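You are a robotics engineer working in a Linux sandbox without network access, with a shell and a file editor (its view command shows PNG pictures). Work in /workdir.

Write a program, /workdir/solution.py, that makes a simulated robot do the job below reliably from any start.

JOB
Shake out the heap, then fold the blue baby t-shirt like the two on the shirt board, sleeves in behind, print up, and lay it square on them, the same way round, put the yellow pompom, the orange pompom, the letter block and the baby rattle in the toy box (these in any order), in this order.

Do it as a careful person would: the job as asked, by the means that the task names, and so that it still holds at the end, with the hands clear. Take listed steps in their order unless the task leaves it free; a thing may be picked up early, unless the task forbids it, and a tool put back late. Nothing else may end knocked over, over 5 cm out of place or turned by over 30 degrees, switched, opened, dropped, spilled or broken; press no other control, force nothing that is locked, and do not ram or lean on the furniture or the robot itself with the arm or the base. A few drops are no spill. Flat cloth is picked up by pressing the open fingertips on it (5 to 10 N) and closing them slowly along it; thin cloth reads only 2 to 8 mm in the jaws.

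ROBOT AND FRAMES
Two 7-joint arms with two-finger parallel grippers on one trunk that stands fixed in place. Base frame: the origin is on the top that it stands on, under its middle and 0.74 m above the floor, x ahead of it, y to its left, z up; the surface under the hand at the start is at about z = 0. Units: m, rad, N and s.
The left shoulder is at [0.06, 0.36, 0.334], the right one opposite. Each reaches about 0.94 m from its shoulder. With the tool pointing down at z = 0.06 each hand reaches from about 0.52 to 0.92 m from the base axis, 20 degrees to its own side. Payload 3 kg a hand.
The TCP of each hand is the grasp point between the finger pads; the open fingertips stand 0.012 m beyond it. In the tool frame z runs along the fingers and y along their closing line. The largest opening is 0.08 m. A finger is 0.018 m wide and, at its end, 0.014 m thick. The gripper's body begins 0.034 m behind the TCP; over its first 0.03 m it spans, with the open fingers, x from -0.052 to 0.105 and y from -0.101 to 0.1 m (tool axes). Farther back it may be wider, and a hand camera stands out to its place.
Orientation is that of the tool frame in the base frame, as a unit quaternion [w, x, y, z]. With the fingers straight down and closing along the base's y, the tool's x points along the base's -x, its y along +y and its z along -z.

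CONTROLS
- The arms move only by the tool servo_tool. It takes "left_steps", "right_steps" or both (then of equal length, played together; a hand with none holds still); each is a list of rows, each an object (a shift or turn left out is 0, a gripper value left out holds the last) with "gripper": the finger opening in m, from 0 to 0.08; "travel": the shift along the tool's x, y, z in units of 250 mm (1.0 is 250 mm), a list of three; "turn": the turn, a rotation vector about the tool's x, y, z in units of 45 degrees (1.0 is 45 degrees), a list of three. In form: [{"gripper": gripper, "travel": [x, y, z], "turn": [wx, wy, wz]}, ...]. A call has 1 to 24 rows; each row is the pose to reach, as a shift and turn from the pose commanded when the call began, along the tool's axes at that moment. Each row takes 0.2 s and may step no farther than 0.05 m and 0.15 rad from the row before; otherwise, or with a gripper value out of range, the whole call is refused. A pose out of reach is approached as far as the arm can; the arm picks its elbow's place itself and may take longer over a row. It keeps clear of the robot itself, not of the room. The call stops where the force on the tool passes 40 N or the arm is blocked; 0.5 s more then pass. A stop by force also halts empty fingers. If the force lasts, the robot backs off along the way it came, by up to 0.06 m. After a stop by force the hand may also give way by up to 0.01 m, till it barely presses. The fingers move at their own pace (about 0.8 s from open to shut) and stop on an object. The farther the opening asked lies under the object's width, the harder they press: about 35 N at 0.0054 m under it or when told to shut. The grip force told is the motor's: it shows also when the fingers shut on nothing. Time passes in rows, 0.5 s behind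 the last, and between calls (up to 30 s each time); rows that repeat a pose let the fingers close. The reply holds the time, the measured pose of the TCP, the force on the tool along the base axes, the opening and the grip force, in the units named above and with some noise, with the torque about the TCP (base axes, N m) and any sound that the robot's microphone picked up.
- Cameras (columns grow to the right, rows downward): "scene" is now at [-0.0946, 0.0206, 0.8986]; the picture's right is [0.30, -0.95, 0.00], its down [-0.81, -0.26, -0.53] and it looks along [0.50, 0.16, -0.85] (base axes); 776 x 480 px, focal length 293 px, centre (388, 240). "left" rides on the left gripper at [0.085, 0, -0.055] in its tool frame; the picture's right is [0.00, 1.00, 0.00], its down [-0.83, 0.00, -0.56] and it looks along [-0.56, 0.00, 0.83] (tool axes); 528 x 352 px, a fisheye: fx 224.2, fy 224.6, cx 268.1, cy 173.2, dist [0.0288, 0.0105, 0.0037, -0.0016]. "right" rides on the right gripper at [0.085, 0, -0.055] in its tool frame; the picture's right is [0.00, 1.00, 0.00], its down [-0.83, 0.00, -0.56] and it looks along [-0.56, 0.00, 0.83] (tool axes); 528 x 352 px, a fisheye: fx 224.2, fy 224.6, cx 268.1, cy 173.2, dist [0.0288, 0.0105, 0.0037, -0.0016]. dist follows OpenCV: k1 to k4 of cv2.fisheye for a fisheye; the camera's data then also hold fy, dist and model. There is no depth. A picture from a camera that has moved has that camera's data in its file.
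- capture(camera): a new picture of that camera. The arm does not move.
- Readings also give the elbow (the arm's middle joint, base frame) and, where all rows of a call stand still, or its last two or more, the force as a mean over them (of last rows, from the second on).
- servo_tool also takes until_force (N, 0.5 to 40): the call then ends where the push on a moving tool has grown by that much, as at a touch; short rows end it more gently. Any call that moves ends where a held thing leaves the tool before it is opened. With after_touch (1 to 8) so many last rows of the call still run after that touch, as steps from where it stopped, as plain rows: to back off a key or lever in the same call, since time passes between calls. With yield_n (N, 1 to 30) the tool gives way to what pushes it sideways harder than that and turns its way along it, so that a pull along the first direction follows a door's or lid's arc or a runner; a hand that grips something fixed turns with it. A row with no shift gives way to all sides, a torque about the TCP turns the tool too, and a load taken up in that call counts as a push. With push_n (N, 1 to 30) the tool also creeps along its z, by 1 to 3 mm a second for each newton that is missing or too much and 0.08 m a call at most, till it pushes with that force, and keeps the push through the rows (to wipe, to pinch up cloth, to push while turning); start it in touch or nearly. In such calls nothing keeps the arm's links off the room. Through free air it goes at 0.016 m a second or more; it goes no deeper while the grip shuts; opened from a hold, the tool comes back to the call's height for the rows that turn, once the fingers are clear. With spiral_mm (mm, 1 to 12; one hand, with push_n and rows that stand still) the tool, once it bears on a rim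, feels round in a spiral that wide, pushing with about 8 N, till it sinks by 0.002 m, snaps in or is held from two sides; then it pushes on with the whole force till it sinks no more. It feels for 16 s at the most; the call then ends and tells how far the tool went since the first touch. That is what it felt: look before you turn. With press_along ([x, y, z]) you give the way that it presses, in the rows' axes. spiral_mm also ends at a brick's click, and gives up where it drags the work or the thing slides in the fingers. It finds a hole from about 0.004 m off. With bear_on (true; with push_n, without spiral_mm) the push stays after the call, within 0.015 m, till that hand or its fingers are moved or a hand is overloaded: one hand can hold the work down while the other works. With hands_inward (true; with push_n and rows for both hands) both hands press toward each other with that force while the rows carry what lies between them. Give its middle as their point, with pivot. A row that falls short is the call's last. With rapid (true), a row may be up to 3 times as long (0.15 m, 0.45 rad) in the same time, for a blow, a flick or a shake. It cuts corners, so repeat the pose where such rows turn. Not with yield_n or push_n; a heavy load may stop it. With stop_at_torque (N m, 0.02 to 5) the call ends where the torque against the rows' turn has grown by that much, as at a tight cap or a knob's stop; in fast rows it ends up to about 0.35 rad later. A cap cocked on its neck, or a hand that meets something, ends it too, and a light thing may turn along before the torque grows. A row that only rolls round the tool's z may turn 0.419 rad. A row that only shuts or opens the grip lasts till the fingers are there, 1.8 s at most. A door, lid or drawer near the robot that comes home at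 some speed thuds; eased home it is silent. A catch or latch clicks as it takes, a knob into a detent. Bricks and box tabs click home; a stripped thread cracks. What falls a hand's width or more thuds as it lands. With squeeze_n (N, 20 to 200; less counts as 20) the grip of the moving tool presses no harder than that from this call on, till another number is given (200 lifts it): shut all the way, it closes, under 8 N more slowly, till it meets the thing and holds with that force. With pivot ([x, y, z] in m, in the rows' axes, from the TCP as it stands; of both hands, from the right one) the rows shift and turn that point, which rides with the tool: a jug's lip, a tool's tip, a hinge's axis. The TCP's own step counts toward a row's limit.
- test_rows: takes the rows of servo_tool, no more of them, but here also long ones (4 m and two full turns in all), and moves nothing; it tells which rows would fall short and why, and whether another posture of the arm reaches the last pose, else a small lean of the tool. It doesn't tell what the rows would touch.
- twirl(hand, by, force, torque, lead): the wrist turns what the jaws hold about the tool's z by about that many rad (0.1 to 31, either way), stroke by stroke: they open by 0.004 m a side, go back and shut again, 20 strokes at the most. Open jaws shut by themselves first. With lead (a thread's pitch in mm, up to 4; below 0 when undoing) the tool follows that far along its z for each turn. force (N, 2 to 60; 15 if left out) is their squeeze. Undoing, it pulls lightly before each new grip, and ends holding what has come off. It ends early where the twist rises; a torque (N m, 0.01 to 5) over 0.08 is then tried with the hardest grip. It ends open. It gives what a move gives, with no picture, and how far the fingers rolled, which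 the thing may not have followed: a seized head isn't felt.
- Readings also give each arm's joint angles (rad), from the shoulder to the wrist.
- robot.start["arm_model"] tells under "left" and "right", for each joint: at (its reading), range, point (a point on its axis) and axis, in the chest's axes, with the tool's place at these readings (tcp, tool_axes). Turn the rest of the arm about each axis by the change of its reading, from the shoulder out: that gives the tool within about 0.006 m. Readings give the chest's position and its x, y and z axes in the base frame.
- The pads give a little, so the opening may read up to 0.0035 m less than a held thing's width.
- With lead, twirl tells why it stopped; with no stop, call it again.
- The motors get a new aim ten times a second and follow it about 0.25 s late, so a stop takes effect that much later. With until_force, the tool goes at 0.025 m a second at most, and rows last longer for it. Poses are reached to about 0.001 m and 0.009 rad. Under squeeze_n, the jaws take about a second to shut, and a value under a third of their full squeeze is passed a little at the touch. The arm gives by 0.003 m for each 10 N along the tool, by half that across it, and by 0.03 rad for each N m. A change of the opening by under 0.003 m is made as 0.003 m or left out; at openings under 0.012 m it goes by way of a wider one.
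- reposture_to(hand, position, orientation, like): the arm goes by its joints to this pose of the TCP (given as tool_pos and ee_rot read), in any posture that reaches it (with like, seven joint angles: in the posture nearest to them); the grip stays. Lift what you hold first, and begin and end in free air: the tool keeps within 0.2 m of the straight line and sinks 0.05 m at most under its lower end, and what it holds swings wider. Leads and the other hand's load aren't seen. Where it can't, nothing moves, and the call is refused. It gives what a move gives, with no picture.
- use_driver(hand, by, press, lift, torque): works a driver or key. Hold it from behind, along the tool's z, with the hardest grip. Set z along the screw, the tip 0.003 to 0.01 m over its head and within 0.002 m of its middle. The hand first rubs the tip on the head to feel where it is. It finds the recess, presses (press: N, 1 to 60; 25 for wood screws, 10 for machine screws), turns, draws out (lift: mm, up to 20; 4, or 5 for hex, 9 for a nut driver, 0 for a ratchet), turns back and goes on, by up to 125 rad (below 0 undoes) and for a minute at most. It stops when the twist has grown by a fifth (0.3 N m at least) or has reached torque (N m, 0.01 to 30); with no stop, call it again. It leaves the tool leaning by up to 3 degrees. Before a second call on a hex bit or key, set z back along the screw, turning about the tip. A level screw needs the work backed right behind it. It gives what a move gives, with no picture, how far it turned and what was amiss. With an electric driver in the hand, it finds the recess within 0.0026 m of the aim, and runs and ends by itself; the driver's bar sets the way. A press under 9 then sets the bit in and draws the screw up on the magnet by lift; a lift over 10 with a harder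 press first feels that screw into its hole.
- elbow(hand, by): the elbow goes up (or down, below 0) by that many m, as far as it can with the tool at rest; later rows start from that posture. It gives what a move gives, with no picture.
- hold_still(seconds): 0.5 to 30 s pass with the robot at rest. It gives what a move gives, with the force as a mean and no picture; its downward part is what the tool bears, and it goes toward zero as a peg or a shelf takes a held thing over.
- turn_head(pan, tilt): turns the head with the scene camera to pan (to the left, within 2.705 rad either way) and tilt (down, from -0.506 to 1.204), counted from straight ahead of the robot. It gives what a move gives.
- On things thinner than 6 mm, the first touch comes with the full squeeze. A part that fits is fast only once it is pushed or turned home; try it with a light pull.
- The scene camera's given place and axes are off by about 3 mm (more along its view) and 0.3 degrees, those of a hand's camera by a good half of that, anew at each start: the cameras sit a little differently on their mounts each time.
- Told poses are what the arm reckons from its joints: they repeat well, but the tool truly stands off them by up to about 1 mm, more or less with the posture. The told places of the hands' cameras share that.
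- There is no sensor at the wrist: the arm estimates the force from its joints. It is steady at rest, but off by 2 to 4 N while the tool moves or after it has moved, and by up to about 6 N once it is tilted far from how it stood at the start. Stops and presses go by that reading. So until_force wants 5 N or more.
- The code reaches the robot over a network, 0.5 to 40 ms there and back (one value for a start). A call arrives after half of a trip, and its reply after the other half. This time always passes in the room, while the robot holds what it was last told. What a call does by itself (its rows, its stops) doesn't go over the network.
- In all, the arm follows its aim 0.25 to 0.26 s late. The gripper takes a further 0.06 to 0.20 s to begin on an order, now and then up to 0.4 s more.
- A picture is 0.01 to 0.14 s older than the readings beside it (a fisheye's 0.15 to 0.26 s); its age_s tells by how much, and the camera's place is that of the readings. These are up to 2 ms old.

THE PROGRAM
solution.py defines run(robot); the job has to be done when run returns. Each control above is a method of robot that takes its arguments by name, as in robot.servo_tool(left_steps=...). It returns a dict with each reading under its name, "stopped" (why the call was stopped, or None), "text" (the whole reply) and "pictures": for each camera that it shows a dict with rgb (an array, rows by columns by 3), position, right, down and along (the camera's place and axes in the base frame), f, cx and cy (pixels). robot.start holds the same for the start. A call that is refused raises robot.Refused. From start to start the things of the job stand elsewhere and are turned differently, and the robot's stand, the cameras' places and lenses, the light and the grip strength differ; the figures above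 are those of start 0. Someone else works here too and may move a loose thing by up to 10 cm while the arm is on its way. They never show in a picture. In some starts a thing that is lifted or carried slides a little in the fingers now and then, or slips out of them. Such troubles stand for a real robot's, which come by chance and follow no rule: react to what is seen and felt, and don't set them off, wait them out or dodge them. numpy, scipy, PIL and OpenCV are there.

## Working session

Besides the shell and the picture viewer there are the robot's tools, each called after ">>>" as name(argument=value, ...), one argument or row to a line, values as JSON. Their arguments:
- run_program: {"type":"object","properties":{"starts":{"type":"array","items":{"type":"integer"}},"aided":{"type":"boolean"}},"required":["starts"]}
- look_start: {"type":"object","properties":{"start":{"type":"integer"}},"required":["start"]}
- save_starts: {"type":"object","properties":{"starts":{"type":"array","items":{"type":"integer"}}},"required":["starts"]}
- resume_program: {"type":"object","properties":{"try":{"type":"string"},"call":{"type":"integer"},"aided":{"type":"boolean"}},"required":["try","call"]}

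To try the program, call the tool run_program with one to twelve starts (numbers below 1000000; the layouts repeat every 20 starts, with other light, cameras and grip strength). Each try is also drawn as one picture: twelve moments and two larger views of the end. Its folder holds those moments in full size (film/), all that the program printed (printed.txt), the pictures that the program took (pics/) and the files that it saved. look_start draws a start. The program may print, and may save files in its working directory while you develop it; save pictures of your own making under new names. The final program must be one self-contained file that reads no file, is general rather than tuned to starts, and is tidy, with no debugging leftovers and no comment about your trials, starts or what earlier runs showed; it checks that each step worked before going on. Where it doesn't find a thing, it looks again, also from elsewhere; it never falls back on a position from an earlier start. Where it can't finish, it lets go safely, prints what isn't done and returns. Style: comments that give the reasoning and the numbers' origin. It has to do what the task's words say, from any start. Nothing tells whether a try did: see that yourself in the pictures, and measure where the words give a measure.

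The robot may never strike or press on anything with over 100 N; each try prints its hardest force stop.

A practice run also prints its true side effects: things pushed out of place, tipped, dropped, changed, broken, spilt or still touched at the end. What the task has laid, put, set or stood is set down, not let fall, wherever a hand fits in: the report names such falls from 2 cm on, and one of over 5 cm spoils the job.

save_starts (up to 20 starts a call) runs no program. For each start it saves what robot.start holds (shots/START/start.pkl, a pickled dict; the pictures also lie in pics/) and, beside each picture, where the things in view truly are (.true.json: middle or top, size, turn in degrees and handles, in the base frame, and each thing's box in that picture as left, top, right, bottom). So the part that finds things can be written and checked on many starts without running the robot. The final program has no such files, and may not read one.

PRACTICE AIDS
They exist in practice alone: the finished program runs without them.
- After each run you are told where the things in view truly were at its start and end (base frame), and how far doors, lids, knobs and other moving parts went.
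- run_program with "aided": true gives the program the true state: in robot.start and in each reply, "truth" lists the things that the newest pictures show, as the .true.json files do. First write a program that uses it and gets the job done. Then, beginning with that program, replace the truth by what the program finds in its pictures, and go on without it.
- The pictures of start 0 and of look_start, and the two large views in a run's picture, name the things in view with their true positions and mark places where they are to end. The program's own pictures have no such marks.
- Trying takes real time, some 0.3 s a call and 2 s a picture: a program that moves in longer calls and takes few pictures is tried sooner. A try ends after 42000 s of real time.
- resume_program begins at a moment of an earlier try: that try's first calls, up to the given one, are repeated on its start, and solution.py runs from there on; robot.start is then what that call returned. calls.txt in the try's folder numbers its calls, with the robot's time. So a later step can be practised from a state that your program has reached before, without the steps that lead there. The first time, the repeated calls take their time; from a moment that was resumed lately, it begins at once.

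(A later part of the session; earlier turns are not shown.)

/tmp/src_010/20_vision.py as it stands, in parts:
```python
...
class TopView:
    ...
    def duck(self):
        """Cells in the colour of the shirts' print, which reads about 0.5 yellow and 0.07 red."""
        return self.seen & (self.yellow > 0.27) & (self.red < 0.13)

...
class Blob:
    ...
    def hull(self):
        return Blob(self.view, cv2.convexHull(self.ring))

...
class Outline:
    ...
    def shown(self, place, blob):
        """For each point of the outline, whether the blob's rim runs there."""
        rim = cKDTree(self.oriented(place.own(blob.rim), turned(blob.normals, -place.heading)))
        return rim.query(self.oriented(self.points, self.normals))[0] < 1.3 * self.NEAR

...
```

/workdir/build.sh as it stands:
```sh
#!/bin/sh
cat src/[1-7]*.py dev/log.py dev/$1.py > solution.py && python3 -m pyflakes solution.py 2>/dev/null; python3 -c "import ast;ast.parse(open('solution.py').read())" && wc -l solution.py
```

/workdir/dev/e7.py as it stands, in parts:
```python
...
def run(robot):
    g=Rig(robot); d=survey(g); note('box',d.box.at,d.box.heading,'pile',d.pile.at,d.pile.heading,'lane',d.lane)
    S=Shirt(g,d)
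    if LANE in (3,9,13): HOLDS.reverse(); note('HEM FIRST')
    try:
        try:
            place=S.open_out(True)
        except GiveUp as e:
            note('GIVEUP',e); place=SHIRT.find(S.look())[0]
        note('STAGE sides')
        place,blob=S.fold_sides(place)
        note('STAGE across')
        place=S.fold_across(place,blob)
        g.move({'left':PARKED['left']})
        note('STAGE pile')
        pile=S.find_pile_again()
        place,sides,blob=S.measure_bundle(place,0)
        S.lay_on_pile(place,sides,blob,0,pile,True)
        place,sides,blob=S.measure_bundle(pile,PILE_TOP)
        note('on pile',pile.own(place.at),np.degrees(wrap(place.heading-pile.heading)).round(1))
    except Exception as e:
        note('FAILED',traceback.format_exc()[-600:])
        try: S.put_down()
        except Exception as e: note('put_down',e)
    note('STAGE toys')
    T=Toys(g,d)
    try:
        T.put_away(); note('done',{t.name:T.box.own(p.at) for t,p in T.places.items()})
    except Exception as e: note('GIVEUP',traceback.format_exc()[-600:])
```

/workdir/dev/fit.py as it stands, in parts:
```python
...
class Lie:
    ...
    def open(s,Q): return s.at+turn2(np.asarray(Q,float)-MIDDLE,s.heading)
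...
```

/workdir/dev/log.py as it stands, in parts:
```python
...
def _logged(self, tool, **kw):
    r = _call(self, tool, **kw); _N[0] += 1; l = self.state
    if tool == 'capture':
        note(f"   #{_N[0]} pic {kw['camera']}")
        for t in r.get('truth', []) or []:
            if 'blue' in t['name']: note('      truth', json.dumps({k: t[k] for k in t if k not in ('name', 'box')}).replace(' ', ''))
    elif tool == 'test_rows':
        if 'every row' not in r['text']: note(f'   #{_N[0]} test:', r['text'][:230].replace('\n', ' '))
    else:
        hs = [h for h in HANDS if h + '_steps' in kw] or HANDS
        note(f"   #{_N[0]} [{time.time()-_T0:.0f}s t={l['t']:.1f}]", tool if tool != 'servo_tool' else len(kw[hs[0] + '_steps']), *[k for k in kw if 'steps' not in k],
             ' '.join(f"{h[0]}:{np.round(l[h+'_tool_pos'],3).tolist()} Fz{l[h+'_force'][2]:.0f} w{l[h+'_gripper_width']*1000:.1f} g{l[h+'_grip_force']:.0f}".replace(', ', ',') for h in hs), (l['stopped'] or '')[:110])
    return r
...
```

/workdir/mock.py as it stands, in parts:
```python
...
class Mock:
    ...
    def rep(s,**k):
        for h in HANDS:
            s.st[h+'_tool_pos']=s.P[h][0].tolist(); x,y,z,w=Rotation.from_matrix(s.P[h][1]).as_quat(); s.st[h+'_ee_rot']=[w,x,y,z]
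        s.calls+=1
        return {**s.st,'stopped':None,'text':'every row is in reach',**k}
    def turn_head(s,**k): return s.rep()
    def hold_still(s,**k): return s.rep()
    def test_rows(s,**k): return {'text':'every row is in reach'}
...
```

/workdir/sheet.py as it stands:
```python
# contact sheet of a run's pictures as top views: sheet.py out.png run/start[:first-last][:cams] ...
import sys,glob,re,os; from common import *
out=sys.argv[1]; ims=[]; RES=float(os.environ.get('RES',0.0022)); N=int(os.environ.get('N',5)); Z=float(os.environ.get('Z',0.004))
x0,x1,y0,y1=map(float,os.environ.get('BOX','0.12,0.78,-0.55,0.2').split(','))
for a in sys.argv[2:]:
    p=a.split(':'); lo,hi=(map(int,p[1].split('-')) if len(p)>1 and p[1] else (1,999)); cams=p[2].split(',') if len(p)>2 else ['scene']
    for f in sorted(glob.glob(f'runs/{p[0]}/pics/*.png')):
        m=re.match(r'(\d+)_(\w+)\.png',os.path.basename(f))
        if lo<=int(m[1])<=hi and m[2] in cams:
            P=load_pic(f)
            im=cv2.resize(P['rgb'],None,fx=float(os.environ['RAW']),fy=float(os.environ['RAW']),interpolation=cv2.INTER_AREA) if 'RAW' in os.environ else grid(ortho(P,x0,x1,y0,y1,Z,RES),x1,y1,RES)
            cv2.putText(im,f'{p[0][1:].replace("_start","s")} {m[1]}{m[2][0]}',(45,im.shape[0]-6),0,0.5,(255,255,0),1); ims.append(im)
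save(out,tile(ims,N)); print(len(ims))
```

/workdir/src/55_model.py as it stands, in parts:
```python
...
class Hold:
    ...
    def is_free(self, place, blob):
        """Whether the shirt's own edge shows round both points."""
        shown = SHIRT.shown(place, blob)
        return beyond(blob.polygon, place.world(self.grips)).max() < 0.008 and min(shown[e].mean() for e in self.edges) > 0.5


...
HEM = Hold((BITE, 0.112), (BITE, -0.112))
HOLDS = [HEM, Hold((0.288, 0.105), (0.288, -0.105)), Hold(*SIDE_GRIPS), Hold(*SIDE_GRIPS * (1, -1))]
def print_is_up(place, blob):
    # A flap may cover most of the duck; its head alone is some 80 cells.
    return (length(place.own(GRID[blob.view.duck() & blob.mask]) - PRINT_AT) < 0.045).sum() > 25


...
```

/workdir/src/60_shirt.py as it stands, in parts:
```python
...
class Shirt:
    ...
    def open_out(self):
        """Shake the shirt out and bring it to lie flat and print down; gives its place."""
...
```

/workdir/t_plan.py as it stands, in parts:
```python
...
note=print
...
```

View /workdir/pics/a.png

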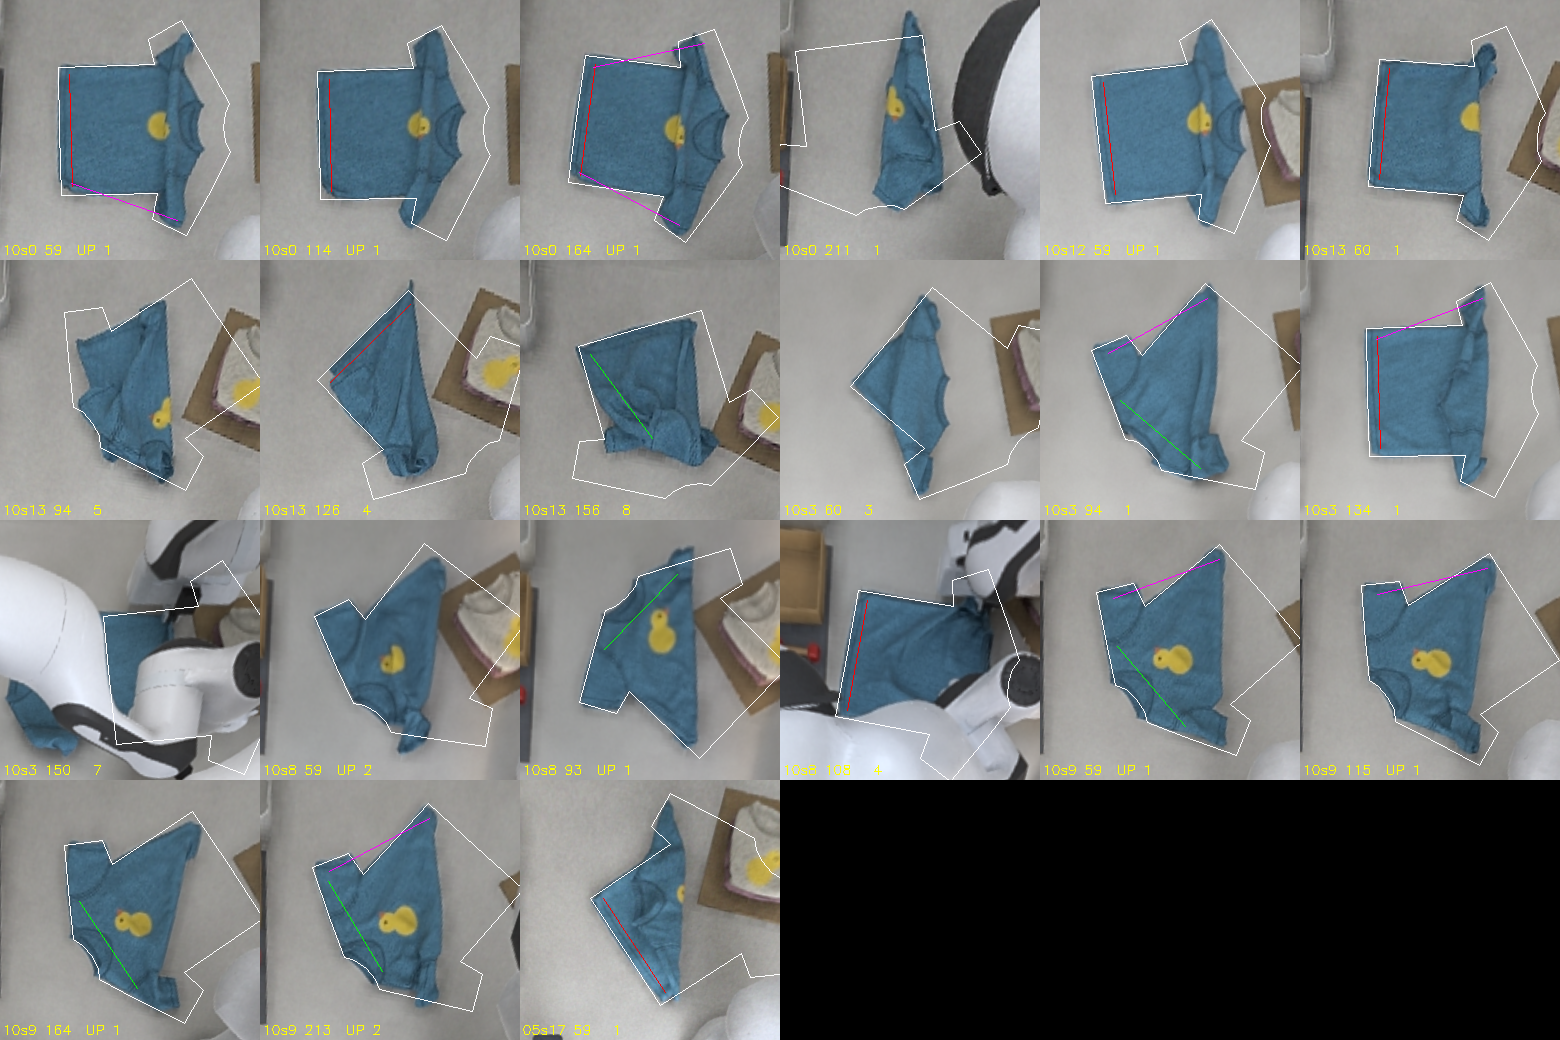

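```bash
cd /workdir; python3 - <<'E'
s=open('src/55_model.py').read()
s=s.replace("GRID[blob.view.duck() & blob.mask]","GRID[blob.view.duck() & blob.hull().mask]")
s=s.replace("min(shown[e].mean() for e in self.edges) > 0.5","min(shown[e].mean() for e in self.edges) > (0.5 if self is HEM else 0.4)")
open('src/55_model.py','w').write(s)
s=open('dev/e7.py').read()
s=s.replace("S.open_out(True)","S.open_out()").replace("if LANE in (3,9,13): HOLDS.reverse(); note('HEM FIRST')","if LANE in (3,9,13): HOLDS[1:]=HOLDS[:0:-1]; note('SIDES FIRST')")
open('dev/e7.py','w').write(s)
s=open('dev/log.py').read()
s=s.replace("g{l[h+'_grip_force']:.0f}\"","e{l[h+'_elbow'][2]:.2f}\"").replace("(l['stopped'] or '')[:110])","(l['stopped'] or '')[:110], 'SHORT' if 'out of reach' in r.get('text','') else '')")
open('dev/log.py','w').write(s)
s=open('mock.py').read()
s=s.replace("    def hold_still(s","    def reposture_to(s,hand,position,orientation,like):\n        w,x,y,z=orientation; s.P[hand]=(np.array(position),Rotation.from_quat([x,y,z,w]).as_matrix()); return s.rep()\n    def hold_still(s")
open('mock.py','w').write(s)
E
cat t_plan.py; time python3 mock.py
```

```text
import os,glob,sys,time,json; os.chdir('/tmp')
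for f in sorted(glob.glob('/workdir/src/[1-7]*.py')): exec(open(f).read())
sys.path.insert(0,'/workdir'); import common as C
note=print
PT={0:(0.449,-0.544,3),2:(0.387,-0.342,5),3:(0.483,-0.539,11),5:(0.427,-0.523,-4),7:(0.488,-0.461,37),8:(0.452,-0.326,31),9:(0.444,-0.567,31),10:(0.378,-0.373,-26),11:(0.419,-0.535,29),12:(0.428,-0.46,13),14:(0.396,-0.519,-15),17:(0.444,-0.431,-13),18:(0.349,-0.473,-37),1:(0.467,-0.449,-9),4:(0.475,-0.41,1),6:(0.43,-0.55,12),13:(0.44,-0.40,-24),15:(0.43,-0.45,-22),16:(0.335,-0.425,-25),19:(0.435,-0.5,35)}
def desk(s):
    T=json.load(open(f'/workdir/shots/{s}/pics/000_scene.true.json'))['things']
    tb=[t for t in T if t['name']=='toy box' and 'centre' in t][0]
    return Desk(Place(tb['centre'][:2],np.radians(tb['yaw']+90)),Place(PT[s][:2],np.radians(PT[s][2])),[t for t in T if t['name']=='sewing tub'][0]['centre'][1]-0.139)
if __name__=='__main__':
  fmt=lambda c,p:f'{np.sqrt(c)*1000:2.0f} {p.world((0.17,0))[0]:.2f},{p.world((0.17,0))[1]:5.2f} {np.degrees(p.heading):3.0f}'
  for s in map(int,sys.argv[1:]):
    d=desk(s); P=Planner(d); out=f'{s:2d} lane {d.lane:.2f}'; t=time.time()
    far=min(d.wall-0.11,0.65); poses={'left':Pose((far-0.41,d.lane+0.12),0.36,-np.pi/2),'right':Pose((far-0.03,d.lane+0.12),0.36,0)}
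    hold=Hold((0.235,0.19),(0.235,-0.19)); c,p,_,_=P.landings(hold,hold.grips,poses,(0,1))[0]; out+=' stretch '+fmt(c,p)
    for flip in (0,1):
        o=[(c+l[0],l[1],crossing(l[2])) for c,poses,grips in P.takings(p,HEM) for l in P.landings(HEM,grips,poses,[flip])[:1]]
        c,q,x=min(o,key=lambda o:o[0]); out+=f' | {fmt(c,q)} x{np.degrees(x):4.0f} fold {np.sqrt(P.folding(q))*1000:2.0f} re {np.sqrt(min(t[0] for t in P.takings(q,HEM)))*1000:2.0f}'
    print(out,round(time.time()-t,1),flush=True)
OK look 2.9 s
OK loosen 21.3 s
stretch to [ 0.42  -0.242] 240.0 cost 0.011
OK stretch 37.8 s
lay_out 0 flips [np.False_] from [ 0.441 -0.17 ] 130.0 to [ 0.4   -0.132] 110.0 cost 0.075 crossing [-50. -70.]
OK lay 20.2 s
True
no way for hold 1 0
OK lay 0.0 s
False
no way for hold 2 0
OK lay 0.0 s
False
lay_out 3 flips [False, True] from [ 0.441 -0.17 ] 130.0 to [ 0.36  -0.122] 120.0 cost 0.018 crossing [20. 50.]
OK lay 20.6 s
True
side 1 edges [0.128 0.129 0.13  0.203 0.207] length [0.001 0.333]
side 1 edges [0.128 0.129 0.13  0.203 0.207] length [0.001 0.333]
setback sides a side of the shirt did not fold in straight
OK putdown 3.4 s
OK across 14.9 s
bundle [ 0.453 -0.101] 85.5 sides [0.171 0.162] fill 0.98
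OK measure 1.7 s
lay_on_pile lean 0 aim [ 0.449 -0.544] 3.0
OK pile 18.0 s
real	0m14.145s
user	0m12.793s
sys	0m0.473s
```

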